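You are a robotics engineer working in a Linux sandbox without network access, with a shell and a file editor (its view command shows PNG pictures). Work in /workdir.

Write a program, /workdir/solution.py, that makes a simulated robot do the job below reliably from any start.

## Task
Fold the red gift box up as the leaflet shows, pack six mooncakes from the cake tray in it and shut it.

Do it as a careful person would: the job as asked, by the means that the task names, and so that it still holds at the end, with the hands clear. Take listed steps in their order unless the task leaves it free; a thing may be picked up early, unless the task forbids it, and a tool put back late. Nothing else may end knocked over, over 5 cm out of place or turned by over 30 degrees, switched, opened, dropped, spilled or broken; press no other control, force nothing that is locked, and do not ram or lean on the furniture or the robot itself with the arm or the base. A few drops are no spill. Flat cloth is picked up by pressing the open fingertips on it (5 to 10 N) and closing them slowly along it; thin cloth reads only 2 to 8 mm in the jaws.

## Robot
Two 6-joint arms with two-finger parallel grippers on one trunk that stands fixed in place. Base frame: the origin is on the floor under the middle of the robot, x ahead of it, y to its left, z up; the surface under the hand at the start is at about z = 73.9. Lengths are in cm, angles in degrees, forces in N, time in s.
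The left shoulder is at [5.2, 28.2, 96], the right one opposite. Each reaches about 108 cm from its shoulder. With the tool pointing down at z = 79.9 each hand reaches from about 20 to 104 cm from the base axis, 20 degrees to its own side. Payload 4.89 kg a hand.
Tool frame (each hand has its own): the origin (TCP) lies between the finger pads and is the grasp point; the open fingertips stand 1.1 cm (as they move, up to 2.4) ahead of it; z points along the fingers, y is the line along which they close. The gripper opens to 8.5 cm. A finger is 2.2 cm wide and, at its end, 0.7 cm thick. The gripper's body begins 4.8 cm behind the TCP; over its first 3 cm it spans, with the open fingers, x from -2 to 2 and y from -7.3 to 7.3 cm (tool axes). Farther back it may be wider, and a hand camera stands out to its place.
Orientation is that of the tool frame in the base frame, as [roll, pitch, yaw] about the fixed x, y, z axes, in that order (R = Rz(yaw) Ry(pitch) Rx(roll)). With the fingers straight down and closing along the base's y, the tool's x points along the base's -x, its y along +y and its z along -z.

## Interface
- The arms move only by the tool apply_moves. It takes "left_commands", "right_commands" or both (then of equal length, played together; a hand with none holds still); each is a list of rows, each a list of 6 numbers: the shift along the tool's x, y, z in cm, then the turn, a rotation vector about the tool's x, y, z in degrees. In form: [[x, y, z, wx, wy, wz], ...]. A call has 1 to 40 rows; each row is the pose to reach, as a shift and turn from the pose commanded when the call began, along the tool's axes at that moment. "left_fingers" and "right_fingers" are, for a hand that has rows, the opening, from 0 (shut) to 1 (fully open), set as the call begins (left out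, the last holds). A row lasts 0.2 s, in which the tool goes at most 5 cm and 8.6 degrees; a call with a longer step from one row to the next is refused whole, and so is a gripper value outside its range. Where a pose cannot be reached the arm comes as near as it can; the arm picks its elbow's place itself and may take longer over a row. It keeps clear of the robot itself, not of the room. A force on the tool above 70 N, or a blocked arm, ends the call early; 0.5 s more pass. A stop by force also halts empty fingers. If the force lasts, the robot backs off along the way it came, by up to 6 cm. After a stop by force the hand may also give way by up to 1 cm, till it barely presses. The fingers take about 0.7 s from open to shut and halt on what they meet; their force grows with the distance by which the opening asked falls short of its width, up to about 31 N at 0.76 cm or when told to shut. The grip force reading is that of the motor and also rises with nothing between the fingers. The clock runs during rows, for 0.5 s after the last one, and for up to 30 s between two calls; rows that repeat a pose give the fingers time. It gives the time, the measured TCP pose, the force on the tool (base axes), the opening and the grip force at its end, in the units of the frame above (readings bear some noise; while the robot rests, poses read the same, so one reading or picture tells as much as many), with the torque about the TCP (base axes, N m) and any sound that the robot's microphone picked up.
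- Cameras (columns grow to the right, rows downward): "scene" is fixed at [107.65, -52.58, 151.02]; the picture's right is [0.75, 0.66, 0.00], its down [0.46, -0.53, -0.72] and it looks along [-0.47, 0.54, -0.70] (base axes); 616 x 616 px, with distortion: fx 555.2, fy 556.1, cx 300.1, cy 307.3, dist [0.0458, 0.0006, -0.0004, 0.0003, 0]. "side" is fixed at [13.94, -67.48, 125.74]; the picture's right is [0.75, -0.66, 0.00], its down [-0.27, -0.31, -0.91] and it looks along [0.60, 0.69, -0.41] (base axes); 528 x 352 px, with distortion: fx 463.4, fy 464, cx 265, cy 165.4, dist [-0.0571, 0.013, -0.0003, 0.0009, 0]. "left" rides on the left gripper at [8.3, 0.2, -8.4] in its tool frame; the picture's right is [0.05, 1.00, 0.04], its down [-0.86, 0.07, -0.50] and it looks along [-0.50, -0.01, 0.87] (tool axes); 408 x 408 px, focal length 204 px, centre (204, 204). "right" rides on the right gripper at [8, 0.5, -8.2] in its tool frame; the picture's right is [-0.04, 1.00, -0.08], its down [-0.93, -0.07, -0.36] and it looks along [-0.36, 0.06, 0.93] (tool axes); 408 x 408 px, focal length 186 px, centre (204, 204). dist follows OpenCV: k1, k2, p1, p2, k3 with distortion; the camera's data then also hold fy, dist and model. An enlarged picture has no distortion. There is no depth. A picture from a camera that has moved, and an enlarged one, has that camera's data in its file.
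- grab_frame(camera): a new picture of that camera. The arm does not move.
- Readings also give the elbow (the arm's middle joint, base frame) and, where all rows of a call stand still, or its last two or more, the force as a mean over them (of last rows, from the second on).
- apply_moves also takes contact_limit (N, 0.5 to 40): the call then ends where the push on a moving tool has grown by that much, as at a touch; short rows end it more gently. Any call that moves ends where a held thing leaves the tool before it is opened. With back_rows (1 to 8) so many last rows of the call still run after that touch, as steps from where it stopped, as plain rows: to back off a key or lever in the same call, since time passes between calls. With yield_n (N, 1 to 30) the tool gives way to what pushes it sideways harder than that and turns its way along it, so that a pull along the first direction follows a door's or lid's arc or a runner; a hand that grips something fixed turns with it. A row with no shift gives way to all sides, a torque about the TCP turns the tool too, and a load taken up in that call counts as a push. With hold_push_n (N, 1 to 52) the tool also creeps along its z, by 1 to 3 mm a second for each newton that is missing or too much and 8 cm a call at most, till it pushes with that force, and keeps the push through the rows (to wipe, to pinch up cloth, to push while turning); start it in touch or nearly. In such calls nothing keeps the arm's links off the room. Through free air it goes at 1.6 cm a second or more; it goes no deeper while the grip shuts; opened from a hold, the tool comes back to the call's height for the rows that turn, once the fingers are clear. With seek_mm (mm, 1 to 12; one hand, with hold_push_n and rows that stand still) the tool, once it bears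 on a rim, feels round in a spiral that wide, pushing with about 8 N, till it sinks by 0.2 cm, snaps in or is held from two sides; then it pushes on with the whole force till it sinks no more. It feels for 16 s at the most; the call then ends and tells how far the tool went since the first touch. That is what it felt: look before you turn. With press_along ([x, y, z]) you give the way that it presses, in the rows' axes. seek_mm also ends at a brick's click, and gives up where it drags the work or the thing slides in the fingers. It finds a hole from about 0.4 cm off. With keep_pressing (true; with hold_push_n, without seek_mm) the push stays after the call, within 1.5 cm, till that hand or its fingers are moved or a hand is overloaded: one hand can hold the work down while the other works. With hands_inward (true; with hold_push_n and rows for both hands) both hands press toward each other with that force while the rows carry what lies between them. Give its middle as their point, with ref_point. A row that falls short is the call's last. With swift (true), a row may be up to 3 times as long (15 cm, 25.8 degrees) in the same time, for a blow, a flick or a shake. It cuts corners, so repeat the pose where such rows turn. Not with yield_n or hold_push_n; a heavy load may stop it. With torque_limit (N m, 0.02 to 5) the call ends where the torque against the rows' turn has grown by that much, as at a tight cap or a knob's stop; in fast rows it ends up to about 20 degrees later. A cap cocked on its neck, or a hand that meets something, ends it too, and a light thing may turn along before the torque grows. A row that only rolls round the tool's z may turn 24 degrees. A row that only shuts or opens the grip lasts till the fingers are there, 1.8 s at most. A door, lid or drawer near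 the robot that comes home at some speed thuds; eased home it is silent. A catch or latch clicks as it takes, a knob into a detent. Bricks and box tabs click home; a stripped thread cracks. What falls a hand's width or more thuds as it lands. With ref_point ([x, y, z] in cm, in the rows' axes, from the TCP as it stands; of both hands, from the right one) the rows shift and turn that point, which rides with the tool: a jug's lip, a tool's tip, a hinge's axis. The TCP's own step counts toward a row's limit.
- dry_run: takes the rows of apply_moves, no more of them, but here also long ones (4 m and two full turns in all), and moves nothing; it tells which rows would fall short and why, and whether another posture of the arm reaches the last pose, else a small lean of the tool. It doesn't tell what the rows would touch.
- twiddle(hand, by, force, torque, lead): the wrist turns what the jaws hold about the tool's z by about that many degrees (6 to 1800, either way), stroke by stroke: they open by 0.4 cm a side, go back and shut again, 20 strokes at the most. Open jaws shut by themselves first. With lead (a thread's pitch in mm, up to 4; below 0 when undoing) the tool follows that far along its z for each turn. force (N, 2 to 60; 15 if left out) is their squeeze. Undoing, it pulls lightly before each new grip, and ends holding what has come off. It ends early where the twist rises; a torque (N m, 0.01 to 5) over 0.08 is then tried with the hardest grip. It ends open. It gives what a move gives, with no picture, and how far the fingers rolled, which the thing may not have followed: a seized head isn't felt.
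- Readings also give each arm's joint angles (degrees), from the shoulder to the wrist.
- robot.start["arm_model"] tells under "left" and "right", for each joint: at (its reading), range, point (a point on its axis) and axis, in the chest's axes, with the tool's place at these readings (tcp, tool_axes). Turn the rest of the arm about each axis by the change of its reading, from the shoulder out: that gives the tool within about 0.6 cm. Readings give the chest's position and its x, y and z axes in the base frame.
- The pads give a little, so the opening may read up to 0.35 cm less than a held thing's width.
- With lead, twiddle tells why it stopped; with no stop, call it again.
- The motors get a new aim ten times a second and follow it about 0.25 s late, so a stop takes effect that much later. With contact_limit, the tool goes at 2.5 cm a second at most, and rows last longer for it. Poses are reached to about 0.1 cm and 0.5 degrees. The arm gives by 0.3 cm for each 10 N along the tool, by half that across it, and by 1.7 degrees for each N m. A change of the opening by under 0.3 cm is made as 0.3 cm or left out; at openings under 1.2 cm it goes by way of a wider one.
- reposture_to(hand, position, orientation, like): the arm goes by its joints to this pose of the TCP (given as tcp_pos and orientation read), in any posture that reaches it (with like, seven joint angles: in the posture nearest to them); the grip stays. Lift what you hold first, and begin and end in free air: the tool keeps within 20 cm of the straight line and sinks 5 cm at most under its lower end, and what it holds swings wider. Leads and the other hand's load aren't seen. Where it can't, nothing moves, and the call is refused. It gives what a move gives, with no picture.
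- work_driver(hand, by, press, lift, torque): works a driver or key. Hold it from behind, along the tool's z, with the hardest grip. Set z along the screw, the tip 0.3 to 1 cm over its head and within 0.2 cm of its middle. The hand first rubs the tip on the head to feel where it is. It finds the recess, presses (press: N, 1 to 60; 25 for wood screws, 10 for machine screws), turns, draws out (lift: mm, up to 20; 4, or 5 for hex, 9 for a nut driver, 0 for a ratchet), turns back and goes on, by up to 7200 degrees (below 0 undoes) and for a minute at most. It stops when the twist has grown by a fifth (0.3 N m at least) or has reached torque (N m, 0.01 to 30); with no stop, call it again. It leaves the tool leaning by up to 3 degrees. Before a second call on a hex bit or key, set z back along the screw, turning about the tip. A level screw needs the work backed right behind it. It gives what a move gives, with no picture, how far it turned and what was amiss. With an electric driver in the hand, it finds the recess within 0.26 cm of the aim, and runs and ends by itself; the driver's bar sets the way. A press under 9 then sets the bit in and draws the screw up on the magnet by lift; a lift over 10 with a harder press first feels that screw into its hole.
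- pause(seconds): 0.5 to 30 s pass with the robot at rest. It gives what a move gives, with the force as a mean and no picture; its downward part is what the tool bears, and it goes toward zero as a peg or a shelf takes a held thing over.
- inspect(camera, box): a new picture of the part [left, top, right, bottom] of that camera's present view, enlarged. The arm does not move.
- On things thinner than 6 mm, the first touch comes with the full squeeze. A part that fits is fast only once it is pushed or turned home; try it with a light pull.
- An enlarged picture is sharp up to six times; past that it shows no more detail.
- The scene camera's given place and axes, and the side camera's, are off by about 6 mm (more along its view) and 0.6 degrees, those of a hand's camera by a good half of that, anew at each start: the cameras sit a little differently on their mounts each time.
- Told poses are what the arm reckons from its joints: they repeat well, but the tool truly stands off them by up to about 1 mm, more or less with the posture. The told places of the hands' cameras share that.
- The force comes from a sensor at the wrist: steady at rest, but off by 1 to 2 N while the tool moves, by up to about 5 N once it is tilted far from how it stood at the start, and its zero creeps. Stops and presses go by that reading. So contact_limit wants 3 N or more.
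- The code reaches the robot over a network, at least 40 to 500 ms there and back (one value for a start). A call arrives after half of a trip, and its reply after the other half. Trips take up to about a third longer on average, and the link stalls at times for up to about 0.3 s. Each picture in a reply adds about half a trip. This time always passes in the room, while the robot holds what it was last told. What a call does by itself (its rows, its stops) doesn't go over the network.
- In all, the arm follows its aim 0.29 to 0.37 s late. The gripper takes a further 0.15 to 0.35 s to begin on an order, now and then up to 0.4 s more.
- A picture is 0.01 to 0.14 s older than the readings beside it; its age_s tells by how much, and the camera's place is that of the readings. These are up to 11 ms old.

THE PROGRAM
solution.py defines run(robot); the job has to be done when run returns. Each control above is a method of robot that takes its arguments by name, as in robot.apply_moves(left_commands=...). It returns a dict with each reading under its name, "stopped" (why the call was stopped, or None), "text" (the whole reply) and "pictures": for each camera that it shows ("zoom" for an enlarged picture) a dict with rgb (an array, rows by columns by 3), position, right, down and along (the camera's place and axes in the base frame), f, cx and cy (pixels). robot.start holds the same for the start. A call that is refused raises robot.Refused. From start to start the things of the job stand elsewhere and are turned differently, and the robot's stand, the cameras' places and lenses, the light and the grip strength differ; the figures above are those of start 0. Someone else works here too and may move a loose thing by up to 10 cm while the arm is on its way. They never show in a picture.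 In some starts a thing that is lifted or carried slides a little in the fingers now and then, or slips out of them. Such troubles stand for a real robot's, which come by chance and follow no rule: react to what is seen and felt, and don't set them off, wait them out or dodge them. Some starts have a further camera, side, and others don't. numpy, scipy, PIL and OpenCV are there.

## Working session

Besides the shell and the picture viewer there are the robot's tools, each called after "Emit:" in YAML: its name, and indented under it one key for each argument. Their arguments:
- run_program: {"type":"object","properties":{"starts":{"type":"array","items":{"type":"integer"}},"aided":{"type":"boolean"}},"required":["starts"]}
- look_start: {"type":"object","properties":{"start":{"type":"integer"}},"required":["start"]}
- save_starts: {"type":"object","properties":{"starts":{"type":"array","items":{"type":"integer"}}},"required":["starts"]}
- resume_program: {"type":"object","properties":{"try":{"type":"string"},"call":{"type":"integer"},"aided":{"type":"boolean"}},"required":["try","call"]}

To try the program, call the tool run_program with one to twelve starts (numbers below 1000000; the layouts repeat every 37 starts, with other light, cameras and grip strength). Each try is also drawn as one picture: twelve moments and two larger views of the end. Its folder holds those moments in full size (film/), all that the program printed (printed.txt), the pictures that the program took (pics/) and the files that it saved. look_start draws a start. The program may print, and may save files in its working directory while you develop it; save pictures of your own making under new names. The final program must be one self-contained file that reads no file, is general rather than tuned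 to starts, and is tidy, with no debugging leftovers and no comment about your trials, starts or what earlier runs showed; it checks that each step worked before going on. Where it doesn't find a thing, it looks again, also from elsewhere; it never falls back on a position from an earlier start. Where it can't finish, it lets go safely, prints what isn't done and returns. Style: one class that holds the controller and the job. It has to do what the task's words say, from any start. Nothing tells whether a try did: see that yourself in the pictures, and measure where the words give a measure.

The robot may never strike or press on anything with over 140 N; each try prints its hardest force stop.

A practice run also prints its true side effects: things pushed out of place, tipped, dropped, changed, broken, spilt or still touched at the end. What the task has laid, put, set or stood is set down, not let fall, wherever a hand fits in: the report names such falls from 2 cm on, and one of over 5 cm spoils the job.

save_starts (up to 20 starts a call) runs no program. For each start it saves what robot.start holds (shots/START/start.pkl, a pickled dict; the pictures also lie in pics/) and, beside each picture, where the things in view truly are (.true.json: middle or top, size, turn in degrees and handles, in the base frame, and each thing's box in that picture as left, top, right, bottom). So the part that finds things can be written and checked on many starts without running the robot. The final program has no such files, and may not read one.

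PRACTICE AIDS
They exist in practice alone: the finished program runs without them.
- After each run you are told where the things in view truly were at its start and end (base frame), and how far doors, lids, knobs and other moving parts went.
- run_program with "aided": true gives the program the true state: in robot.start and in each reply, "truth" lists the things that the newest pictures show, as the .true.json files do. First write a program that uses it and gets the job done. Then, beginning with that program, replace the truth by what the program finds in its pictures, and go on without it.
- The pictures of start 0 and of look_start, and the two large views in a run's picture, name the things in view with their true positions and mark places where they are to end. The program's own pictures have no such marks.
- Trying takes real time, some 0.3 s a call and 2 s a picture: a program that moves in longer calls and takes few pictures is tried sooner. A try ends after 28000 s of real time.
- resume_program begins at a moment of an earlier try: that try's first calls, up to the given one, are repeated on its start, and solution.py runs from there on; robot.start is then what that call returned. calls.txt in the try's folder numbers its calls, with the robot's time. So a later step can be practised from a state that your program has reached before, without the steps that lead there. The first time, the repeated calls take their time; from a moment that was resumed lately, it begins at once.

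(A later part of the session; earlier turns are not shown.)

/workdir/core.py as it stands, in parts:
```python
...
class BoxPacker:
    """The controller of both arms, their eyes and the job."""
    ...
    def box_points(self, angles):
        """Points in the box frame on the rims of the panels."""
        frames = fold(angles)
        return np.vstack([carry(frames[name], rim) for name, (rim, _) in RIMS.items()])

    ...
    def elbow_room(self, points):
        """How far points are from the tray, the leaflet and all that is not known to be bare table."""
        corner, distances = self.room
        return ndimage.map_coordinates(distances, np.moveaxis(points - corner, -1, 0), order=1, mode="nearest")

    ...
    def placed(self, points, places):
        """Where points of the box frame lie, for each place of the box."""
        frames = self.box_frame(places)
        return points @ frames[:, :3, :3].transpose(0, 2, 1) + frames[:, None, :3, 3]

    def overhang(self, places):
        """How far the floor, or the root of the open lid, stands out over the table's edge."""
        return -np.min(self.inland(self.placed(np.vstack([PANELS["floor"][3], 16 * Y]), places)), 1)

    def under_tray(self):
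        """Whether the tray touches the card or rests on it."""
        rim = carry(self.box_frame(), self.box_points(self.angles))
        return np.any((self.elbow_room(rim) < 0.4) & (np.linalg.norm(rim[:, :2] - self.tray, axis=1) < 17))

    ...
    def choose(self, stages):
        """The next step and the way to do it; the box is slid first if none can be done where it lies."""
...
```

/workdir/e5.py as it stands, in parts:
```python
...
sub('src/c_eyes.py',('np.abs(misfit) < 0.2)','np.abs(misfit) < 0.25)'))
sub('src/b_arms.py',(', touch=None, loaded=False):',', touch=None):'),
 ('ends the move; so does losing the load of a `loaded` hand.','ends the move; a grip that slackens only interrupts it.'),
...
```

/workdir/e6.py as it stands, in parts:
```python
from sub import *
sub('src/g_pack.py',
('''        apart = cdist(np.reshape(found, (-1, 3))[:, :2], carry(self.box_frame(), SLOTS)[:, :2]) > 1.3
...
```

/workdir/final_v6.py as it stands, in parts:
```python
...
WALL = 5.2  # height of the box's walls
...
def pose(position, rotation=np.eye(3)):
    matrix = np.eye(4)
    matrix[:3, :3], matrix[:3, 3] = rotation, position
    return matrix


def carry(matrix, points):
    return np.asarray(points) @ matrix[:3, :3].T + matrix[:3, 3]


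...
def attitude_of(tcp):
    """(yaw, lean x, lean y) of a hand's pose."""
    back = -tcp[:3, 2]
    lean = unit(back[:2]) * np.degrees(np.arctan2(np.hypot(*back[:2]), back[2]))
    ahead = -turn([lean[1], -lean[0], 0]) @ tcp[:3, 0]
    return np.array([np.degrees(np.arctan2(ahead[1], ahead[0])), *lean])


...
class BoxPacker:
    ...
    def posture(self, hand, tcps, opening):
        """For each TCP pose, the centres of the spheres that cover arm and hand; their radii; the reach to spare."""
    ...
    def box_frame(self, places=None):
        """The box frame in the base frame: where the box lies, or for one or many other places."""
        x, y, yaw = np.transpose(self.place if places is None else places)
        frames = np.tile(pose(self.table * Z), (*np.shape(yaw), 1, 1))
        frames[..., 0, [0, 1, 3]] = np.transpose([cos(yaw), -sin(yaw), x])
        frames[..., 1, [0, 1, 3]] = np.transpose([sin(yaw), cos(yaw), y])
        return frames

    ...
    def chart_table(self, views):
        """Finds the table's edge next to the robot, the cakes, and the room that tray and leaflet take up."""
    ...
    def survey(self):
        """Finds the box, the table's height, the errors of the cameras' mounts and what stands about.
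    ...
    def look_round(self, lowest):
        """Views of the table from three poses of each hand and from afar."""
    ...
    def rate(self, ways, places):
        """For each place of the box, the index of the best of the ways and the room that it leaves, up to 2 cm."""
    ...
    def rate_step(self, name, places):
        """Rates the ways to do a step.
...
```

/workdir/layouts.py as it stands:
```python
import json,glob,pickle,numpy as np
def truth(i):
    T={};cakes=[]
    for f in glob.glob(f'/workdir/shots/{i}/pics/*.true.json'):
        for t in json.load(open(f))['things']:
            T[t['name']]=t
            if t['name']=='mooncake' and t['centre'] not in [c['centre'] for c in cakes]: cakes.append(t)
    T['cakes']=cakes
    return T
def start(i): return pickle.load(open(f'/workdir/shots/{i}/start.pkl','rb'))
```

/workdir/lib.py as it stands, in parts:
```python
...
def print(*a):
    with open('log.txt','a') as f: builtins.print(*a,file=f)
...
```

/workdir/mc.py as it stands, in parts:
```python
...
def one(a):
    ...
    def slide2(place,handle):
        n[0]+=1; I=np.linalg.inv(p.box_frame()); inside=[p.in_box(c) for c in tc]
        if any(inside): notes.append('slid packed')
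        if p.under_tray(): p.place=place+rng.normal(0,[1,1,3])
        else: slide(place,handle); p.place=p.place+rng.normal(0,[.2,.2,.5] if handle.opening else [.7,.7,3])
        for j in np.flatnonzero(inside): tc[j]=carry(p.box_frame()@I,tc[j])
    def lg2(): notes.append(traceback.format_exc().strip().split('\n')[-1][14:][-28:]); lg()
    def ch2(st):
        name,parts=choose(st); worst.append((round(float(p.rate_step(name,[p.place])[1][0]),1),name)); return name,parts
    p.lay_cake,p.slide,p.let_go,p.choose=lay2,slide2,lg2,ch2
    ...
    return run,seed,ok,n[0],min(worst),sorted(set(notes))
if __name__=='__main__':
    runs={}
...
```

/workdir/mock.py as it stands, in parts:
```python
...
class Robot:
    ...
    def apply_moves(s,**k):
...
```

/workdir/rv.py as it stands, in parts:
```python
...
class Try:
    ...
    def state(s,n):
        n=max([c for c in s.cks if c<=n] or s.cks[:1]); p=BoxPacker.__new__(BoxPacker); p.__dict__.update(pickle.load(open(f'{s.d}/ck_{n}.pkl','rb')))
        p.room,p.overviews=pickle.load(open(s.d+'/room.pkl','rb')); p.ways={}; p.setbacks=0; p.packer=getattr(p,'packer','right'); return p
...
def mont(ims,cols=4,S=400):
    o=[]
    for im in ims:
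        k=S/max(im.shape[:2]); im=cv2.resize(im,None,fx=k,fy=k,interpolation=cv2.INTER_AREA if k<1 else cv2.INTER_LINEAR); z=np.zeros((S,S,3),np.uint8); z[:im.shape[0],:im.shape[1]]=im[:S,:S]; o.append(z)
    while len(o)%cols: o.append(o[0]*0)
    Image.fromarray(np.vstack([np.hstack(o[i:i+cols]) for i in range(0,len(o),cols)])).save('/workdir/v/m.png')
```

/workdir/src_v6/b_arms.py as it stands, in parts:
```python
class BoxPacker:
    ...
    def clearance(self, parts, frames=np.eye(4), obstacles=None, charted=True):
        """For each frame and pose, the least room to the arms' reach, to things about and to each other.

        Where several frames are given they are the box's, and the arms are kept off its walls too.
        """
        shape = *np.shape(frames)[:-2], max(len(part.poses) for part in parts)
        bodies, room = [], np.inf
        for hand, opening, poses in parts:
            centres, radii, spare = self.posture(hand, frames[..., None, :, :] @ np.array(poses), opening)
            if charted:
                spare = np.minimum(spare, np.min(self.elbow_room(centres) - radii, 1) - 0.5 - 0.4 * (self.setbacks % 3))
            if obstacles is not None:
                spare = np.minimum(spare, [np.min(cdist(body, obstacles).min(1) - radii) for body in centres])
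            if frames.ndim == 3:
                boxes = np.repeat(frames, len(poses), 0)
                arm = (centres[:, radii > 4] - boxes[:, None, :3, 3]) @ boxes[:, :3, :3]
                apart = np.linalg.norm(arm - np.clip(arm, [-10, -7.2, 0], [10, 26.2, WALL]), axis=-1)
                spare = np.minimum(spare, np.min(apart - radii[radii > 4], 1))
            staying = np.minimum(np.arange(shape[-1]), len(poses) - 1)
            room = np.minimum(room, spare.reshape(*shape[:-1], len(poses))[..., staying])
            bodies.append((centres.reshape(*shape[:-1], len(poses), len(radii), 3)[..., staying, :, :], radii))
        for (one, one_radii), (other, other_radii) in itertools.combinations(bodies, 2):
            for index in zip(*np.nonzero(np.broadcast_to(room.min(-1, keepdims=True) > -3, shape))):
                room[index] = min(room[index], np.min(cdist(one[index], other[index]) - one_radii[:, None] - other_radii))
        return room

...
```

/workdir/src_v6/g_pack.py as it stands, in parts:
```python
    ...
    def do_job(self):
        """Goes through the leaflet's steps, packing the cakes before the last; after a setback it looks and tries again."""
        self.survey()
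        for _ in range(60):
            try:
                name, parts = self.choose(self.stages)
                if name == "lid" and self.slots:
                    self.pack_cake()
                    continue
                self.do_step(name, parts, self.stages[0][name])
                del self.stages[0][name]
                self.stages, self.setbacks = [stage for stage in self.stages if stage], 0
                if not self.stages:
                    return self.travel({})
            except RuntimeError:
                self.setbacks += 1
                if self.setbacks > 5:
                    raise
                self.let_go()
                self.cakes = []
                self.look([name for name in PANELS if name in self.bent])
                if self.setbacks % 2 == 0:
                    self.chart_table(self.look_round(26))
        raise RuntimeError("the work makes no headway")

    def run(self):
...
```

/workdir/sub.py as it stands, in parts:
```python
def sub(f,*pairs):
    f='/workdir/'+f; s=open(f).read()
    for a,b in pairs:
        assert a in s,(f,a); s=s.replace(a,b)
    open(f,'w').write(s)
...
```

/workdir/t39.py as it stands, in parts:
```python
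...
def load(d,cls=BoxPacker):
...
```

Emit:
resume_program:
  try: "082_start5579"
  call: 185
  aided: false

```text
start 5579: the program ran to its end; ended at 359 s after 9 calls; force stops 0; side effects: none; picture: runs/083_start5579/film.png
truly, at the start (base frame, cm): red gift box middle [67.2, 44.7, 73.5], turned 38.0 degrees; mooncake middle [74.7, 11.2, 75.0], turned -91.0 degrees; red gift box inside top [67.1, 44.8, 73.6], turned 38.0 degrees; mooncake middle [83.5, 14.4, 75.0], turned -66.0 degrees; mooncake middle [79.8, 7.8, 75.0], turned -173.0 degrees; mooncake middle [79.2, 19.7, 75.0], turned 131.0 degrees; mooncake middle [91.9, 9.1, 75.0], turned 136.0 degrees; mooncake middle [86.7, 5.0, 75.0], turned 99.0 degrees; red gift box left side middle [57.6, 37.1, 73.5], turned to 0.0 degrees (shut 90.0, open 0.0); red gift box back wall middle [61.1, 52.4, 73.5], turned to -0.0 degrees (shut 90.0, open 0.0); red gift box left back ear middle [51.6, 44.8, 73.5], turned to 0.0 degrees (shut 90.0, open 0.0); red gift box front wall middle [73.3, 37.0, 73.5], turned to -0.0 degrees (shut 90.0, open 0.0); red gift box lid middle [55.3, 59.8, 73.5], turned to -0.0 degrees (shut 90.0, open 0.0); red gift box left lid wing middle [46.2, 53.2, 73.5], turned to 0.0 degrees (shut 90.0, open 0.0); red gift box left front ear middle [63.7, 29.4, 73.5], turned to -0.0 degrees (shut 90.0, open 0.0); red gift box wall top middle [75.0, 34.7, 73.5], turned to -0.0 degrees (shut 90.0, open 0.0)
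truly, at the end (base frame, cm): red gift box middle [62.7, 30.8, 73.5], turned 7.0 degrees; mooncake middle [74.7, 11.2, 75.0], turned -91.0 degrees; red gift box inside top [62.7, 30.9, 73.6], turned 7.0 degrees; mooncake middle [83.5, 14.4, 75.0], turned -66.0 degrees; mooncake middle [79.8, 7.8, 75.0], turned -173.0 degrees; mooncake middle [79.2, 19.7, 75.0], turned 131.0 degrees; mooncake middle [91.9, 9.1, 75.0], turned 136.0 degrees; mooncake middle [86.7, 5.0, 75.0], turned 99.0 degrees; red gift box right lid wing middle [71.4, 51.7, 73.5], turned to 0.2 degrees (shut 90.0, open 0.0); red gift box lid middle [60.3, 49.9, 73.5], turned to 0.0 degrees (shut 90.0, open 0.0); red gift box left lid wing middle [49.0, 48.8, 73.5], turned to 0.1 degrees (shut 90.0, open 0.0); red gift box lid flap middle [59.1, 58.9, 73.5], turned to 0.0 degrees (shut 90.0, open 0.0); red gift box back wall middle [61.5, 40.5, 73.5], turned to -0.0 degrees (shut 90.0, open 0.0); red gift box left back ear middle [55.1, 36.7, 76.0], turned to 92.4 degrees (shut 90.0, open 0.0); red gift box right back ear middle [68.6, 38.5, 76.0], turned to 91.6 degrees (shut 90.0, open 0.0); red gift box left side middle [53.2, 29.6, 76.1], turned to 89.8 degrees (shut 90.0, open 0.0)
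truly, parts that move: red gift box left side turns from 90 (shut) to 0 (open) degrees: 0 at the start, 0 to 157.7 on the way, 89.8 at the end; red gift box back wall turns from 90 (shut) to 0 (open) degrees: -0 at the start, -0.5 to -0 on the way, -0 at the end; red gift box left back ear turns from 90 (shut) to 0 (open) degrees: 0 at the start, -51.1 to 171.3 on the way, 92.4 at the end; red gift box front wall turns from 90 (shut) to 0 (open) degrees: -0 at the start, -0 to 90.5 on the way, 89.5 at the end; red gift box lid turns from 90 (shut) to 0 (open) degrees: -0 at the start, -0 to 0.1 on the way, 0 at the end; red gift box left lid wing turns from 90 (shut) to 0 (open) degrees: 0 at the start, 0 to 0.1 on the way, 0.1 at the end; red gift box left front ear turns from 90 (shut) to 0 (open) degrees: -0 at the start, -51.1 to 171.1 on the way, 89.6 at the end; red gift box wall top turns from 90 (shut) to 0 (open) degrees: -0 at the start, -0 to 102 on the way, 96.2 at the end
start {'left_tcp_pos': [75.51, 53.05, 76.8], 'left_orientation': [-180.0, 0.1, -172.7], 'left_wrist_force': [-0.5, 0.2, -0.3], 'left_mean force': [-0.34, 0.52, -0.54], 'left_finger_force': 18.5, 'left_joint angles': [-20.0, 43.8, 0.0, 87.1, 131.0, 90.0, -12.7], 'left_elbow': [33.89, 51.41, 126.7], 'right_tcp_pos': [56.82, 49.43, 76.72], 'right_orientation': [141.5, 32.0, 175.8], 'right_wrist_force': [1.3, 0.0, -1.4], 'right_mean force': [1.33, 0.05, -1.21], 'right_finger_force': 17.3, 'right_joint angles': [53.9, 85.8, 0.0, 24.8, 159.0, 91.3, 46.0], 'right_elbow': [30.39, -7.31, 99.09], "left joints allow a turn about the tool's z of": [160.0, -180.0], "right joints allow a turn about the tool's z of": [120.0, -220.0]} None
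[75.52, 53.08, 76.4] [0.1, -0.1, 0.2] [-0.05, 0.02, 0.23] [1.5, 0.0, -1.3] None
[75.46, 53.01, 76.02] [-0.6, 0.3, 0.4] [-0.5, 0.34, 0.39] [1.3, 0.1, -1.3] None
[75.46, 53.0, 75.79] [-1.5, 0.1, 4.3] [-1.48, -0.03, 3.95] [1.5, 0.0, -1.3] None
[75.46, 53.0, 75.79] [-4.5, -0.7, 13.2] [-4.31, -0.69, 12.92] [1.1, -0.2, -1.5] None
[75.46, 53.0, 75.79] [-6.7, -1.4, 21.7] [-6.71, -1.36, 21.19] [1.4, 0.0, -1.3] None
[75.46, 53.0, 75.79] [-9.2, -2.1, 29.9] [-9.11, -2.0, 29.6] [1.3, 0.2, -1.2] None
```

```bash
cd /workdir && cat > solution.py <<'E'
import numpy as np
from scipy.spatial.transform import Rotation
def run(robot):
    R = Rotation.from_euler('xyz', robot.start['right_orientation'], degrees=True).as_matrix()
    d = R.T @ [0, 0, -1.0]
    print(robot.dry_run(right_commands=[[*(d * k), 0, 0, 0] for k in (0.5, 1, 1.5, 2.1, 3)])['text'][:600])
    for k in range(7):
        r = robot.apply_moves(right_commands=[[*(d * 0.42), 0, 0, 0]] * 4)
        print(r['right_tcp_pos'], r['right_orientation'], r.get('right_mean force'), r['right_joint angles'], r['stopped'])
E
```

```text
(no output)
```

Emit:
resume_program:
  try: "082_start5579"
  call: 185
  aided: false

```text
start 5579: the program ran to its end; ended at 361 s after 8 calls; force stops 0; side effects: mc box front is still touched; mc box roll is still touched; mc box inner is still touched; mc box lid is still touched; mc box left side is still touched; mc box left front ear is still touched; picture: runs/084_start5579/film.png
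truly, at the start (base frame, cm): red gift box middle [67.2, 44.7, 73.5], turned 38.0 degrees; mooncake middle [74.7, 11.2, 75.0], turned -91.0 degrees; red gift box inside top [67.1, 44.8, 73.6], turned 38.0 degrees; mooncake middle [83.5, 14.4, 75.0], turned -66.0 degrees; mooncake middle [79.8, 7.8, 75.0], turned -173.0 degrees; mooncake middle [79.2, 19.7, 75.0], turned 131.0 degrees; mooncake middle [91.9, 9.1, 75.0], turned 136.0 degrees; mooncake middle [86.7, 5.0, 75.0], turned 99.0 degrees; red gift box left side middle [57.6, 37.1, 73.5], turned to 0.0 degrees (shut 90.0, open 0.0); red gift box back wall middle [61.1, 52.4, 73.5], turned to -0.0 degrees (shut 90.0, open 0.0); red gift box left back ear middle [51.6, 44.8, 73.5], turned to 0.0 degrees (shut 90.0, open 0.0); red gift box front wall middle [73.3, 37.0, 73.5], turned to -0.0 degrees (shut 90.0, open 0.0); red gift box lid middle [55.3, 59.8, 73.5], turned to -0.0 degrees (shut 90.0, open 0.0); red gift box left lid wing middle [46.2, 53.2, 73.5], turned to 0.0 degrees (shut 90.0, open 0.0); red gift box left front ear middle [63.7, 29.4, 73.5], turned to -0.0 degrees (shut 90.0, open 0.0); red gift box wall top middle [75.0, 34.7, 73.5], turned to -0.0 degrees (shut 90.0, open 0.0)
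truly, at the end (base frame, cm): red gift box middle [63.0, 31.2, 74.3], turned 8.0 degrees; mooncake middle [74.7, 11.2, 75.0], turned -91.0 degrees; red gift box inside top [62.9, 31.3, 74.4], turned 8.0 degrees; mooncake middle [83.5, 14.4, 75.0], turned -66.0 degrees; mooncake middle [79.8, 7.8, 75.0], turned -173.0 degrees; mooncake middle [79.2, 19.7, 75.0], turned 131.0 degrees; mooncake middle [91.9, 9.1, 75.0], turned 136.0 degrees; mooncake middle [86.7, 5.0, 75.0], turned 99.0 degrees; red gift box lid middle [60.4, 50.3, 74.4], turned to -0.5 degrees (shut 90.0, open 0.0); red gift box right lid wing middle [71.4, 52.1, 75.5], turned to 0.2 degrees (shut 90.0, open 0.0); red gift box left lid wing middle [49.2, 49.1, 73.5], turned to 4.5 degrees (shut 90.0, open 0.0); red gift box lid flap middle [59.2, 59.2, 74.4], turned to 0.0 degrees (shut 90.0, open 0.0); red gift box back wall middle [61.7, 40.9, 74.4], turned to -0.2 degrees (shut 90.0, open 0.0); red gift box left back ear middle [55.1, 37.0, 76.3], turned to 92.4 degrees (shut 90.0, open 0.0); red gift box right back ear middle [68.5, 38.8, 77.6], turned to 91.6 degrees (shut 90.0, open 0.0); red gift box left side middle [53.3, 29.8, 76.0], turned to 90.1 degrees (shut 90.0, open 0.0)
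truly, parts that move: red gift box left side turns from 90 (shut) to 0 (open) degrees: 0 at the start, 0 to 90.1 on the way, 90.1 at the end; red gift box back wall turns from 90 (shut) to 0 (open) degrees: -0 at the start, -0.6 to -0 on the way, -0.2 at the end; red gift box left back ear turns from 90 (shut) to 0 (open) degrees: 0 at the start, 0 to 92.4 on the way, 92.4 at the end; red gift box front wall turns from 90 (shut) to 0 (open) degrees: -0 at the start, -0 to -0 on the way, -0 at the end; red gift box lid turns from 90 (shut) to 0 (open) degrees: -0 at the start, -0.5 to 0.2 on the way, -0.5 at the end; red gift box left lid wing turns from 90 (shut) to 0 (open) degrees: 0 at the start, 0 to 4.5 on the way, 4.5 at the end; red gift box left front ear turns from 90 (shut) to 0 (open) degrees: -0 at the start, -0 to -0 on the way, -0 at the end; red gift box wall top turns from 90 (shut) to 0 (open) degrees: -0 at the start, -0 to -0 on the way, -0 at the end
every row is in reach
[56.82, 49.43, 76.34] [141.5, 32.0, 175.8] [1.36, -0.06, -1.09] [53.9, 86.3, 0.0, 24.4, 159.0, 91.3, 46.0] None
[56.83, 49.46, 76.1] [141.4, 32.1, 175.8] [1.43, 0.01, -1.09] [53.9, 86.7, 0.0, 24.0, 159.1, 91.3, 46.0] None
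[56.85, 49.54, 76.05] [141.2, 32.2, 175.7] [1.32, -0.09, -1.45] [53.9, 87.2, 0.0, 23.2, 159.1, 91.3, 46.0] None
[56.82, 49.62, 76.07] [140.9, 32.4, 175.5] [1.43, -0.15, -1.34] [53.9, 87.4, 0.0, 22.9, 159.3, 91.3, 46.0] None
[56.82, 49.78, 76.32] [140.5, 32.7, 175.4] [1.86, -1.09, 1.59] [54.0, 87.5, 0.0, 22.6, 159.5, 91.4, 46.0] stopped in row 4 (right hand): the arm was blocked (forearm on something outside); the commanded pose is now the measured one
[56.77, 49.8, 76.35] [140.3, 32.8, 175.3] [2.03, -1.33, 0.55] [54.0, 87.4, 0.0, 22.9, 160.0, 91.4, 46.0] None
[56.78, 49.9, 76.42] [139.9, 33.1, 175.0] [2.39, -0.5, 0.86] [54.1, 87.9, 0.0, 22.1, 160.1, 91.5, 46.0] None
```

```bash
cd /workdir && cp final_v6.py solution.py && cat > t60.py <<'E'
from rv import *
T=Try('058_start1065'); p=T.state(200); self=p
print(p.table)
p.place=np.array([62.7,30.8,7.2]); p.table=73.4
for name in ('near wing','far wing','flap'):
    ch,room=p.rate_step(name,[p.place]); print(name,ch,room,len(p.ways[name]))
    for w in p.ways[name]:
        print('  ',[(q.hand[0],attitude_of(q.poses[0]).round().tolist(),carry(q.poses[0],2.4*Z)[:2].round(1).tolist()) for q in w], p.rate([w],[p.place])[1])
tcp=pose([56.83,49.46,76.1],Rotation.from_euler('xyz',[141.4,32.1,175.8],degrees=True).as_matrix())
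I=np.linalg.inv(p.box_frame()); print(attitude_of(I@tcp), carry(I@tcp,2.4*Z))
c,r,s=p.posture('right',tcp,0); print(s)
arm=carry(I,c[0]); d=np.linalg.norm(arm-np.clip(arm,[-10,-7.2,0],[10,26.2,WALL]),axis=1)-r
for a,b,rr,dd in zip(c[0],arm,r,d):
    if rr>4: print(a,b,rr,round(dd,2))
E
python t60.py
```

```text
Traceback (most recent call last):
  File "/workdir/t60.py", line 2, in <module>
    T=Try('058_start1065'); p=T.state(200); self=p
  File "/workdir/rv.py", line 14, in __init__
    s.d='/workdir/runs/'+run; V=[v for v in many(s.d+'/views.pkl')]
                                            ~~~~^^^^^^^^^^^^^^^^^^
  File "/workdir/rv.py", line 8, in many
    with open(f,'rb') as h:
         ~~~~^^^^^^^^
FileNotFoundError: [Errno 2] No such file or directory: '/workdir/runs/058_start1065/views.pkl'
```

```bash
cd /workdir && ls runs/084_start5579/film runs/083_start5579/pics && python - <<'E'
from rv import *
fs=sorted(glob.glob('runs/084_start5579/film/*.png'))
ims=[np.array(Image.open(f).convert('RGB')) for f in [fs[0],fs[-1]]+sorted(glob.glob('runs/083_start5579/pics/*.png'))[-3:]]
print([i.shape for i in ims]); mont(ims,3,600)
E
```

```text
runs/083_start5579/pics:
229_scene.json
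229_scene.png
230_left.json
230_left.png
231_right.json
231_right.png

runs/084_start5579/film:
00_343s.png
01_343s.png
02_343s.png
03_343s.png
04_343s.png
05_343s.png
06_361s.png
07_361s.png
08_361s.png
09_361s.png
10_361s.png
11_361s.png
[(400, 640, 3), (400, 640, 3), (616, 616, 3), (408, 408, 3), (408, 408, 3)]
```

```bash
cd /workdir && sed -i "s/058_start1065/051_start66/" t60.py && python t60.py
```

```text
73.45000731081065
near wing [5] [-3.72] 10
   [('l', [0.0, -0.0, -0.0], [-15.5, 20.5]), ('r', [15.0, -0.0, -15.0], [6.3, 20.5])] [-9.]
   [('l', [0.0, -0.0, -0.0], [-15.5, 20.5]), ('r', [30.0, -0.0, -35.0], [4.0, 20.5])] [-8.1]
   [('l', [0.0, -0.0, -0.0], [-15.5, 20.5]), ('r', [30.0, -15.0, -30.0], [6.3, 20.5])] [-7.4]
   [('l', [0.0, -0.0, -0.0], [-15.5, 20.5]), ('r', [-105.0, -0.0, -45.0], [2.2, 20.5])] [-5.17]
   [('l', [0.0, -0.0, -0.0], [-15.5, 20.5]), ('r', [30.0, -25.0, -30.0], [6.3, 20.5])] [-5.78]
   [('l', [0.0, -0.0, -0.0], [-15.5, 20.5]), ('r', [15.0, -15.0, -45.0], [4.0, 20.5])] [-3.72]
   [('l', [0.0, -0.0, -0.0], [-15.5, 20.5]), ('r', [0.0, -25.0, -45.0], [6.3, 20.5])] [-4.11]
   [('r', [0.0, -0.0, -0.0], [-15.5, 20.5]), ('l', [-30.0, -0.0, 15.0], [6.3, 20.5])] [-9.]
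   [('r', [0.0, -0.0, -0.0], [-15.5, 20.5]), ('l', [90.0, -0.0, 35.0], [4.0, 20.5])] [-9.]
   [('r', [0.0, -0.0, -0.0], [-15.5, 20.5]), ('l', [-75.0, -15.0, 30.0], [6.3, 20.5])] [-9.]
far wing [5] [-0.03] 11
   [('l', [0.0, -0.0, -0.0], [15.5, 20.5]), ('r', [0.0, -0.0, -35.0], [-6.3, 20.5])] [-1.26]
   [('l', [0.0, -0.0, -0.0], [15.5, 20.5]), ('r', [15.0, -15.0, -30.0], [-4.0, 20.5])] [-0.86]
   [('l', [0.0, -0.0, -0.0], [15.5, 20.5]), ('r', [-45.0, -0.0, -45.0], [-2.2, 20.5])] [-2.18]
   [('l', [0.0, -0.0, -0.0], [15.5, 20.5]), ('r', [15.0, -25.0, -30.0], [-2.2, 20.5])] [-0.55]
   [('l', [0.0, -0.0, -0.0], [15.5, 20.5]), ('r', [-60.0, -15.0, -45.0], [-0.7, 20.5])] [-0.63]
   [('l', [0.0, -0.0, -0.0], [15.5, 20.5]), ('r', [-15.0, -34.0, -34.0], [-2.2, 20.5])] [-0.03]
   [('l', [0.0, -0.0, -0.0], [15.5, 20.5]), ('r', [0.0, -25.0, -45.0], [-4.0, 20.5])] [-0.65]
   [('l', [0.0, -0.0, -0.0], [15.5, 20.5]), ('r', [-15.0, -42.0, -15.0], [-0.7, 20.5])] [-3.45]
   [('r', [0.0, -0.0, -0.0], [15.5, 20.5]), ('l', [-90.0, -0.0, 35.0], [-4.0, 20.5])] [-9.]
   [('r', [0.0, -0.0, -0.0], [15.5, 20.5]), ('l', [-60.0, -15.0, 30.0], [-4.0, 20.5])] [-9.]
   [('r', [0.0, -0.0, -0.0], [15.5, 20.5]), ('l', [-60.0, -25.0, 30.0], [-0.7, 20.5])] [-9.]
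flap [5] [-0.05] 10
   [('l', [-90.0, -0.0, -0.0], [0.0, 32.3]), ('r', [0.0, -0.0, -15.0], [0.0, 14.7])] [-6.47]
   [('l', [-90.0, -0.0, -0.0], [0.0, 32.3]), ('r', [0.0, -0.0, -35.0], [0.0, 17.0])] [-2.74]
   [('l', [-90.0, -0.0, -0.0], [0.0, 32.3]), ('r', [-0.0, -15.0, -30.0], [0.0, 17.0])] [-0.56]
   [('l', [-90.0, -0.0, -0.0], [0.0, 32.3]), ('r', [-30.0, -0.0, -45.0], [0.0, 19.2])] [-2.68]
   [('l', [-90.0, -0.0, -0.0], [0.0, 32.3]), ('r', [15.0, -25.0, -30.0], [0.0, 19.2])] [-0.79]
   [('l', [-90.0, -0.0, -0.0], [0.0, 32.3]), ('r', [-60.0, -15.0, -45.0], [0.0, 19.2])] [-0.05]
   [('l', [-90.0, -0.0, -0.0], [0.0, 32.3]), ('r', [-15.0, -34.0, -34.0], [0.0, 19.2])] [-0.13]
   [('l', [-90.0, -0.0, -0.0], [0.0, 32.3]), ('r', [105.0, -25.0, -45.0], [0.0, 19.2])] [-0.12]
   [('l', [-90.0, -0.0, -0.0], [0.0, 32.3]), ('r', [-45.0, -42.0, -15.0], [0.0, 17.0])] [-0.88]
   [('r', [-90.0, -0.0, -0.0], [0.0, 32.3]), ('l', [15.0, -42.0, 15.0], [0.0, 14.7])] [-9.]
[  0.11 -34.36 -34.3 ] [-2.21 20.52  1.11]
[0.79]
[51.45 42.54 83.85] [-9.69 13.05 10.45] 4.2 1.05
[49.61 40.17 86.49] [-11.81  10.94  13.09] 4.4 3.7
[47.63 37.62 89.34] [-14.09   8.66  15.94] 4.6 6.89
[45.7  35.14 92.12] [-16.32   6.44  18.72] 5.0 9.93
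[44.18 33.19 94.31] [-18.07   4.69  20.91] 4.5 13.16
[43.75 32.46 88.37] [-18.59   4.03  14.97] 4.8 8.21
[41.8  29.79 84.63] [-20.86   1.62  11.23] 4.8 7.62
[40.63 28.18 82.38] [-22.23   0.17   8.98] 4.8 8.0
[46.64 26.25 84.63] [-16.5   -2.5   11.23] 4.8 4.06
[50.68 23.31 84.63] [-12.86  -5.93  11.23] 6.0 0.67
[53.91 20.95 84.63] [-9.95 -8.67 11.23] 6.0 0.21
[49.02 16.95 86.94] [-15.31 -12.02  13.54] 4.8 6.2
[45.42 12.02 89.25] [-19.5  -16.47  15.85] 4.8 12.22
[41.82  7.08 91.56] [-23.69 -20.91  18.16] 4.8 18.51
[38.21  2.14 93.87] [-27.89 -25.36  20.47] 4.8 24.91
[34.61 -2.79 96.18] [-32.08 -29.81  22.78] 4.8 31.36
[31.01 -7.73 98.49] [-36.27 -34.25  25.09] 7.0 35.63
[21.32 -0.65 98.49] [-45.   -26.02  25.09] 7.0 37.44
[17.15 -6.37 98.08] [-49.85 -31.16  24.68] 7.0 43.42
[ 12.98 -12.08  97.66] [-54.7  -36.31  24.26] 7.0 49.65
[  8.81 -17.79  97.25] [-59.55 -41.45  23.85] 7.0 56.06
[  4.64 -23.5   96.83] [-64.41 -46.6   23.43] 7.0 62.6
```

View /workdir/v/m.png

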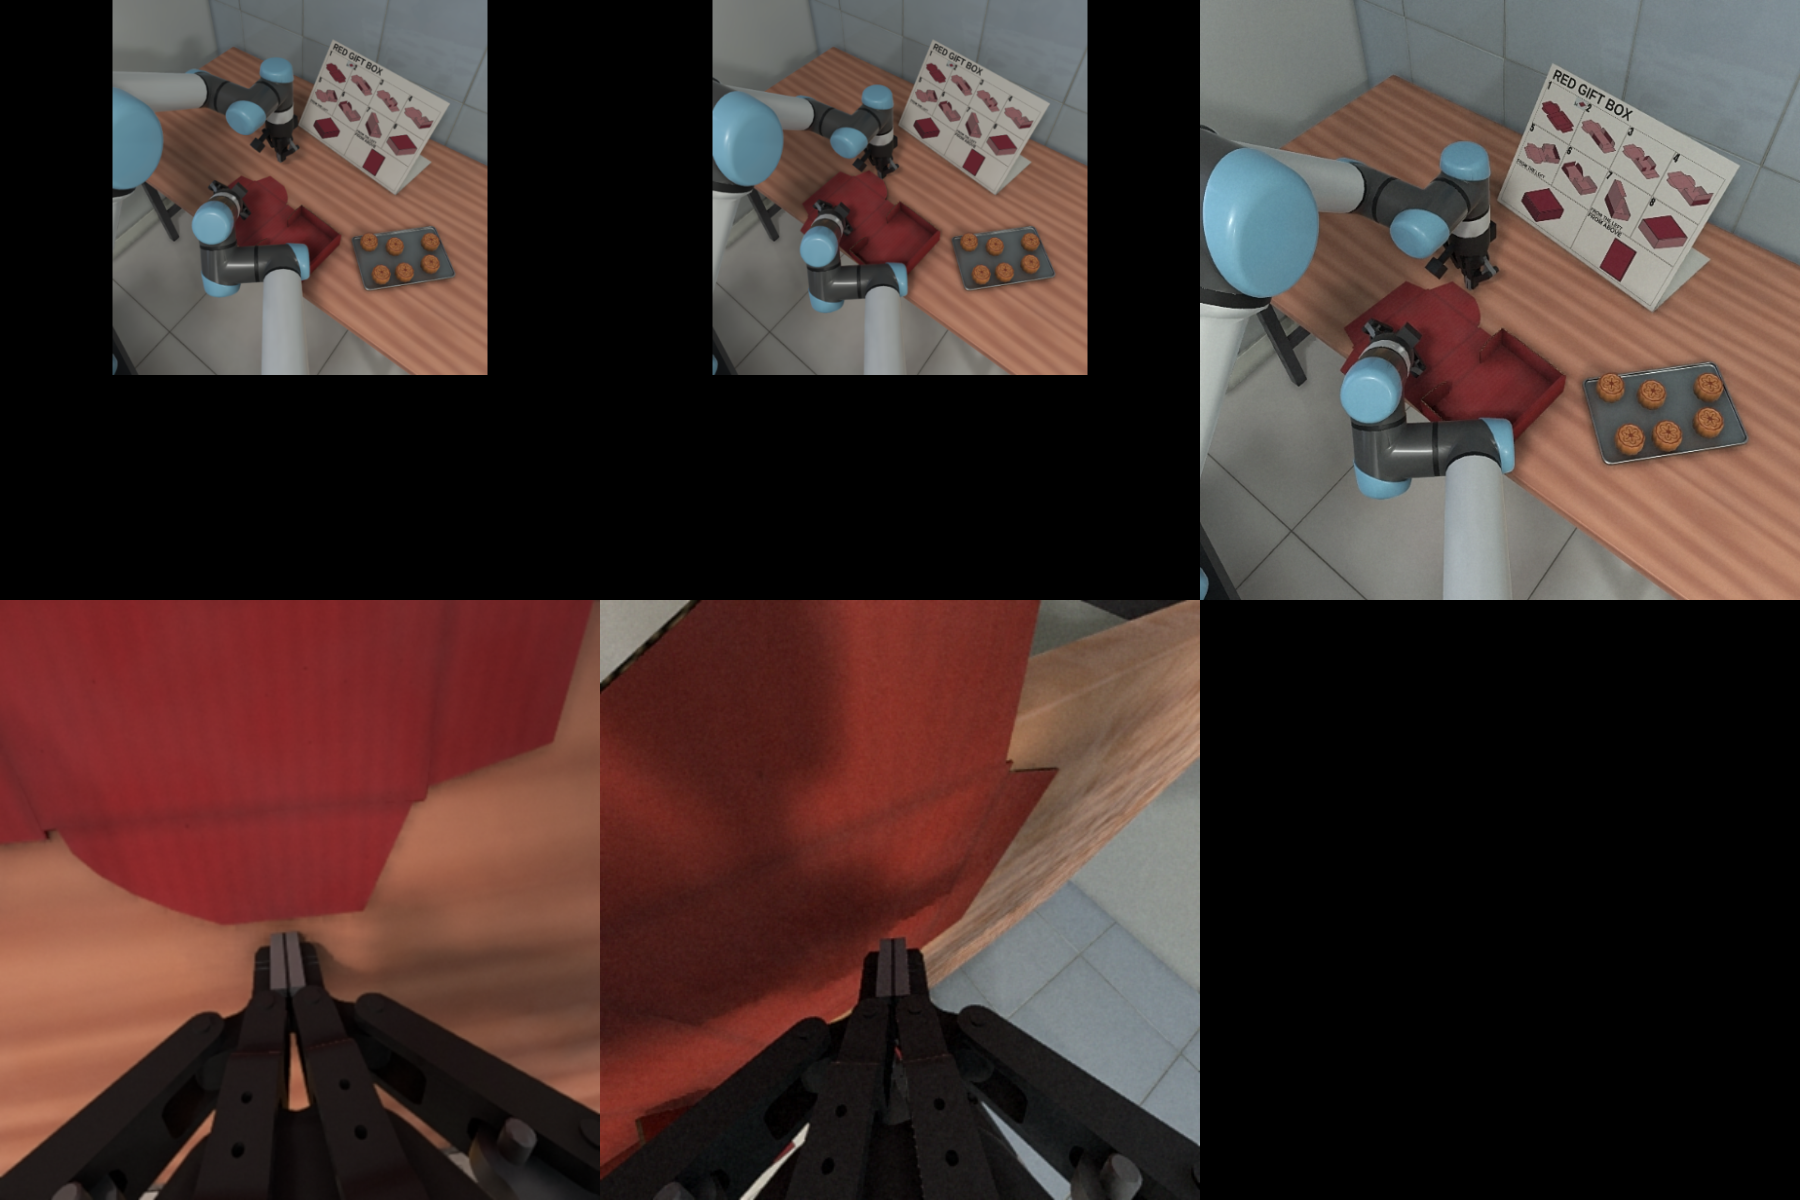

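```bash
cd /workdir && python - <<'E'
from sub import *
sub('src/b_arms.py',
('''        bodies, room = [], np.inf
''','''        bodies, room, berth = [], np.inf, 0.5 + 0.4 * (self.setbacks % 3)
'''),
(''' - 0.5 - 0.4 * (self.setbacks % 3))
''',''' - berth)
'''),
('''                boxes = np.repeat(frames, len(poses), 0)
                arm = (centres[:, radii > 4] - boxes[:, None, :3, 3]) @ boxes[:, :3, :3]
''','''                boxes, bulky = np.repeat(frames, len(poses), 0), radii > 4
                sagging = radii[bulky] > 4.7  # the links behind the hand sink as it presses
                arm = (centres[:, bulky] - boxes[:, None, :3, 3]) @ boxes[:, :3, :3]
'''),
('''np.min(apart - radii[radii > 4], 1))''','''np.min(apart - radii[bulky] - sagging * (berth + 0.6), 1))'''))
sub('src/g_pack.py',
('''        self.survey()
        for _ in range(60):''','''        self.survey()
        parts = None
        for _ in range(60):'''),
('''                if self.setbacks % 2 == 0:
                    self.chart_table(self.look_round(26))
''','''                if self.setbacks % 2 == 0:
                    self.chart_table(self.look_round(26))
                    self.ways = {name: [way for way in ways if way is not parts] or ways for name, ways in self.ways.items()}
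'''),
('''        """Goes through the leaflet's steps, packing the cakes before the last; after a setback it looks and tries again."""
''','''        """Goes through the leaflet's steps, packing the cakes before the last.

        After a setback it looks and tries again; after two it charts the table anew and tries another way.
        """
'''))
E
./build.sh && cp final_v6.py solution.py && awk 'length>130' src/*.py; python t60.py | grep -E "^(near|far|flap)"; time python mc.py 4
```

```text
near wing [5] [-3.72] 10
far wing [3] [-0.55] 11
flap [5] [-0.05] 10
36 layouts; missing [36]
144 tries 144 ok; slides [ 4 56 48 23  7  4  2]
8 051_start45 3 True 3 (0.1, 'far front ear') ['the hands have no free way']
24 050_start24 1 True 6 (0.2, 'near side') ['oom to work on the back wall']
24 050_start24 3 True 6 (0.2, 'front wall') []
real	4m35.778s
user	8m55.381s
sys	0m8.139s
```

```bash
cd /workdir && cat > t61.py <<'E'
import sys
src=open('mc.py').read().split("if __name__")[0]
src=src.replace("n[0]+=1; I=","print('  slide',p.place,'->',place,handle.hand,handle.opening); n[0]+=1; I=")
src=src.replace("def lg2(): notes","def lg2(): print(traceback.format_exc()[-700:],p.place,{h:(p.aim[h][:3,3],attitude_of(p.aim[h])) for h in HANDS}); pickle.dump({k:v for k,v in p.__dict__.items() if not callable(v) and k!='robot'},open('/tmp/dead_%s_%d.pkl'%(run,p.setbacks),'wb')); notes")
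src=src.replace("name,parts=choose(st); worst","name,parts=choose(st); print(name,p.place,p.rate_step(name,[p.place])); worst")
exec(src)
print(one((sys.argv[1],int(sys.argv[2]))))
E
python t61.py 051_start45 3 | uniq | cut -c1-220; python t61.py 050_start24 1 | uniq | cut -c1-220
```

```text
far side [66.94 36.04 38.2 ] (array([0]), array([1.15]))
  slide [66.94 35.88 40.36] -> [62.44 35.88  0.36] left 2.8
near side [62.14 35.67  0.24] (array([1]), array([1.51]))
near front ear [62.79 35.92  1.37] (array([0]), array([1.35]))
far front ear [63.07 35.8   0.9 ] (array([1]), array([0.12]))
near back ear [63.65 35.98  1.13] (array([0]), array([1.35]))
far back ear [64.1  35.96  0.95] (array([2]), array([0.67]))
front wall [64.03 35.67  0.71] (array([11]), array([0.19]))
Traceback (most recent call last):
  File "/workdir/core.py", line 1475, in do_job
    self.do_step(name, parts, self.stages[0][name])
    ~~~~~~~~~~~~^^^^^^^^^^^^^^^^^^^^^^^^^^^^^^^^^^^
  File "/workdir/core.py", line 1439, in do_step
    self.take_up(parts)
    ~~~~~~~~~~~~^^^^^^^
  File "/workdir/core.py", line 1055, in take_up
    self.travel(above, {part.hand: part.opening for part in parts})
    ~~~~~~~~~~~^^^^^^^^^^^^^^^^^^^^^^^^^^^^^^^^^^^^^^^^^^^^^^^^^^^^
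  File "/workdir/core.py", line 469, in travel
    raise RuntimeError("the hands have no free way")
RuntimeError: the hands have no free way
 [64.03 35.67  0.71] {'left': (array([74.31, 45.43, 84.72]), array([-89.16,  -0.  ,  -0.  ])), 'right': (array([73.92, 31.54, 84.72]), array([ 90.84,   0.55, -38.  ]))}
front wall [63.98 35.48  0.59] (array([0]), array([0.27]))
  slide [64.18 35.07  0.75] -> [68.68 33.07 30.75] left 2.8
inner wall [68.73 33.1  30.05] (array([1]), array([1.23]))
far wing [68.64 32.68 29.48] (array([3]), array([0.83]))
flap [68.5  32.8  32.01] (array([4]), array([0.98]))
  slide [68.37 32.72 31.61] -> [65.37 26.72 31.61] left 2.8
near wing [65.45 26.67 31.82] (array([5]), array([0.81]))
back wall [65.58 26.7  32.46] (array([0]), array([0.98]))
lid [66.07 27.15 32.89] (array([0]), array([1.08]))
('051_start45', 3, True, 3, (0.1, 'far front ear'), ['the hands have no free way'])
  slide [ 81.39  49.06 -17.44] -> [ 73.89  33.06 -17.44] left 0
near side [ 74.49  34.27 -15.67] (array([3]), array([0.21]))
far side [ 74.2   34.34 -15.89] (array([0]), array([1.34]))
near front ear [ 74.47  34.05 -13.73] (array([0]), array([1.31]))
near back ear [ 74.85  33.92 -11.68] (array([0]), array([1.35]))
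  slide [ 74.97  34.16 -13.17] -> [ 76.47  34.16 -33.17] left 2.8
far front ear [ 76.35  34.3  -34.33] (array([1]), array([0.95]))
far back ear [ 75.98  34.54 -35.22] (array([2]), array([2.]))
  slide [ 76.38  34.04 -34.36] -> [71.88 36.04 15.64] left 2.8
front wall [72.16 36.71 15.54] (array([11]), array([0.28]))
inner wall [72.2  36.74 15.53] (array([2]), array([0.88]))
  slide [72.59 36.48 13.58] -> [86.09 26.48 73.58] left 2.8
near wing [86.24 26.41 73.6 ] (array([7]), array([0.36]))
far wing [86.22 26.33 72.06] (array([3]), array([0.8]))
flap [85.97 26.24 70.84] (array([6]), array([0.77]))
Traceback (most recent call last):
  File "/workdir/core.py", line 1471, in do_job
    name, parts = self.choose(self.stages)
                  ~~~~~~~~~~~^^^^^^^^^^^^^
  File "<string>", line 30, in ch2
  File "/workdir/core.py", line 1047, in choose
    raise RuntimeError("there is no room to work on the " + name)
RuntimeError: there is no room to work on the back wall
 [85.78 26.31 72.25] {'left': (array([58.47, 35.46, 84.38]), array([-18.67,  -0.  ,  -0.  ])), 'right': (array([68.83, 30.63, 84.38]), array([ 71.33,  21.33, -43.09]))}
Traceback (most recent call last):
  File "/workdir/core.py", line 1471, in do_job
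    name, parts = self.choose(self.stages)
                  ~~~~~~~~~~~^^^^^^^^^^^^^
  File "<string>", line 30, in ch2
  File "/workdir/core.py", line 1047, in choose
    raise RuntimeError("there is no room to work on the " + name)
RuntimeError: there is no room to work on the back wall
 [85.76 26.27 71.89] {'left': (array([58.47, 35.46, 84.38]), array([-18.67,  -0.  ,  -0.  ])), 'right': (array([68.83, 30.63, 84.38]), array([ 71.33,  21.33, -43.09]))}
  slide [85.7  26.55 71.81] -> [73.7  36.55 21.81] left 2.8
  slide [73.43 36.49 22.31] -> [74.93 32.49 12.31] left 2.8
back wall [75.02 32.39 12.98] (array([1]), array([1.]))
lid [74.61 32.57 13.62] (array([0]), array([0.74]))
('050_start24', 1, True, 6, (0.2, 'near side'), ['oom to work on the back wall'])
```

```bash
cd /workdir && cat > t62.py <<'E'
from rv import *
p=BoxPacker.__new__(BoxPacker); p.__dict__.update(pickle.load(open('/tmp/dead_050_start24_1.pkl','rb'))); p.setbacks=0; self=p
print(p.place,p.tray,p.under_tray(),p.overhang([p.place]))
handles = self.handles()
print([(w[0].hand[0],self.rate([w],[self.place])[1][0].round(1).item()) for w in handles])
turns = np.arange(-120, 121, 10)
places = self.place + np.array(list(itertools.product(np.arange(-21, 22, 1.5), np.arange(-30, 31, 2), turns)))
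places = places[(self.overhang(places) < 3) & (np.abs(places[:, 2] - 10) < 75)]; print(len(places))
rim = self.box_points(self.angles)[::3]
er=self.elbow_room(carry(self.box_frame(), rim)); print('room now',np.sort(er)[:8])
leeway = np.minimum(er - 0.4, 1)
for share in np.linspace(1, 0.1, 10):
    between = self.place + share * (places - self.place)
    clear = np.all(self.elbow_room(self.placed(rim, between)) > (1 if share == 1 else leeway), 1)
    places = places[clear & (self.overhang(between) < 5)]
    if share in (1,) or share<0.15:
        good=places[self.rate_step('back wall',places)[1]>0.3]; print(share,len(places),len(good),good.min(0) if len(good) else '',good.max(0) if len(good) else '')
usable = [way for way in handles if self.rate([way], [self.place])[1][0] > 0]
ch,room=self.rate(usable,places); print((room>0).sum(), self.rate_step('back wall',places[room>0])[1].max() if (room>0).any() else None)
print([(w[0].hand[0],self.rate([w],good)[1].max().round(1).item()) for w in handles])
E
python t62.py
```

```text
[85.78 26.31 72.25] [81.89  1.6 ] False [-6.84]
[('l', 0.6), ('r', -5.7), ('l', 2.0), ('r', -9.0), ('l', 0.9), ('r', -9.0), ('l', 2.0), ('r', -9.0), ('l', 1.0), ('r', -9.0), ('l', 2.0), ('r', -9.0)]
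9839
room now [1.07 1.25 1.49 2.11 2.21 2.3  2.3  2.3 ]
1.0 3091 82 [ 75.28  22.31 -17.75] [84.28 32.31 42.25]
0.1 2348 0  
2348 -0.7558345115754292Traceback (most recent call last):
  File "/workdir/t62.py", line 20, in <module>
    print([(w[0].hand[0],self.rate([w],good)[1].max().round(1).item()) for w in handles])
                         ~~~~~~~~~~~~~~~~~~~~~~~~~~^^
    return umr_maximum(a, axis, None, out, keepdims, initial, where)
ValueError: zero-size array to reduction operation maximum which has no identity
```

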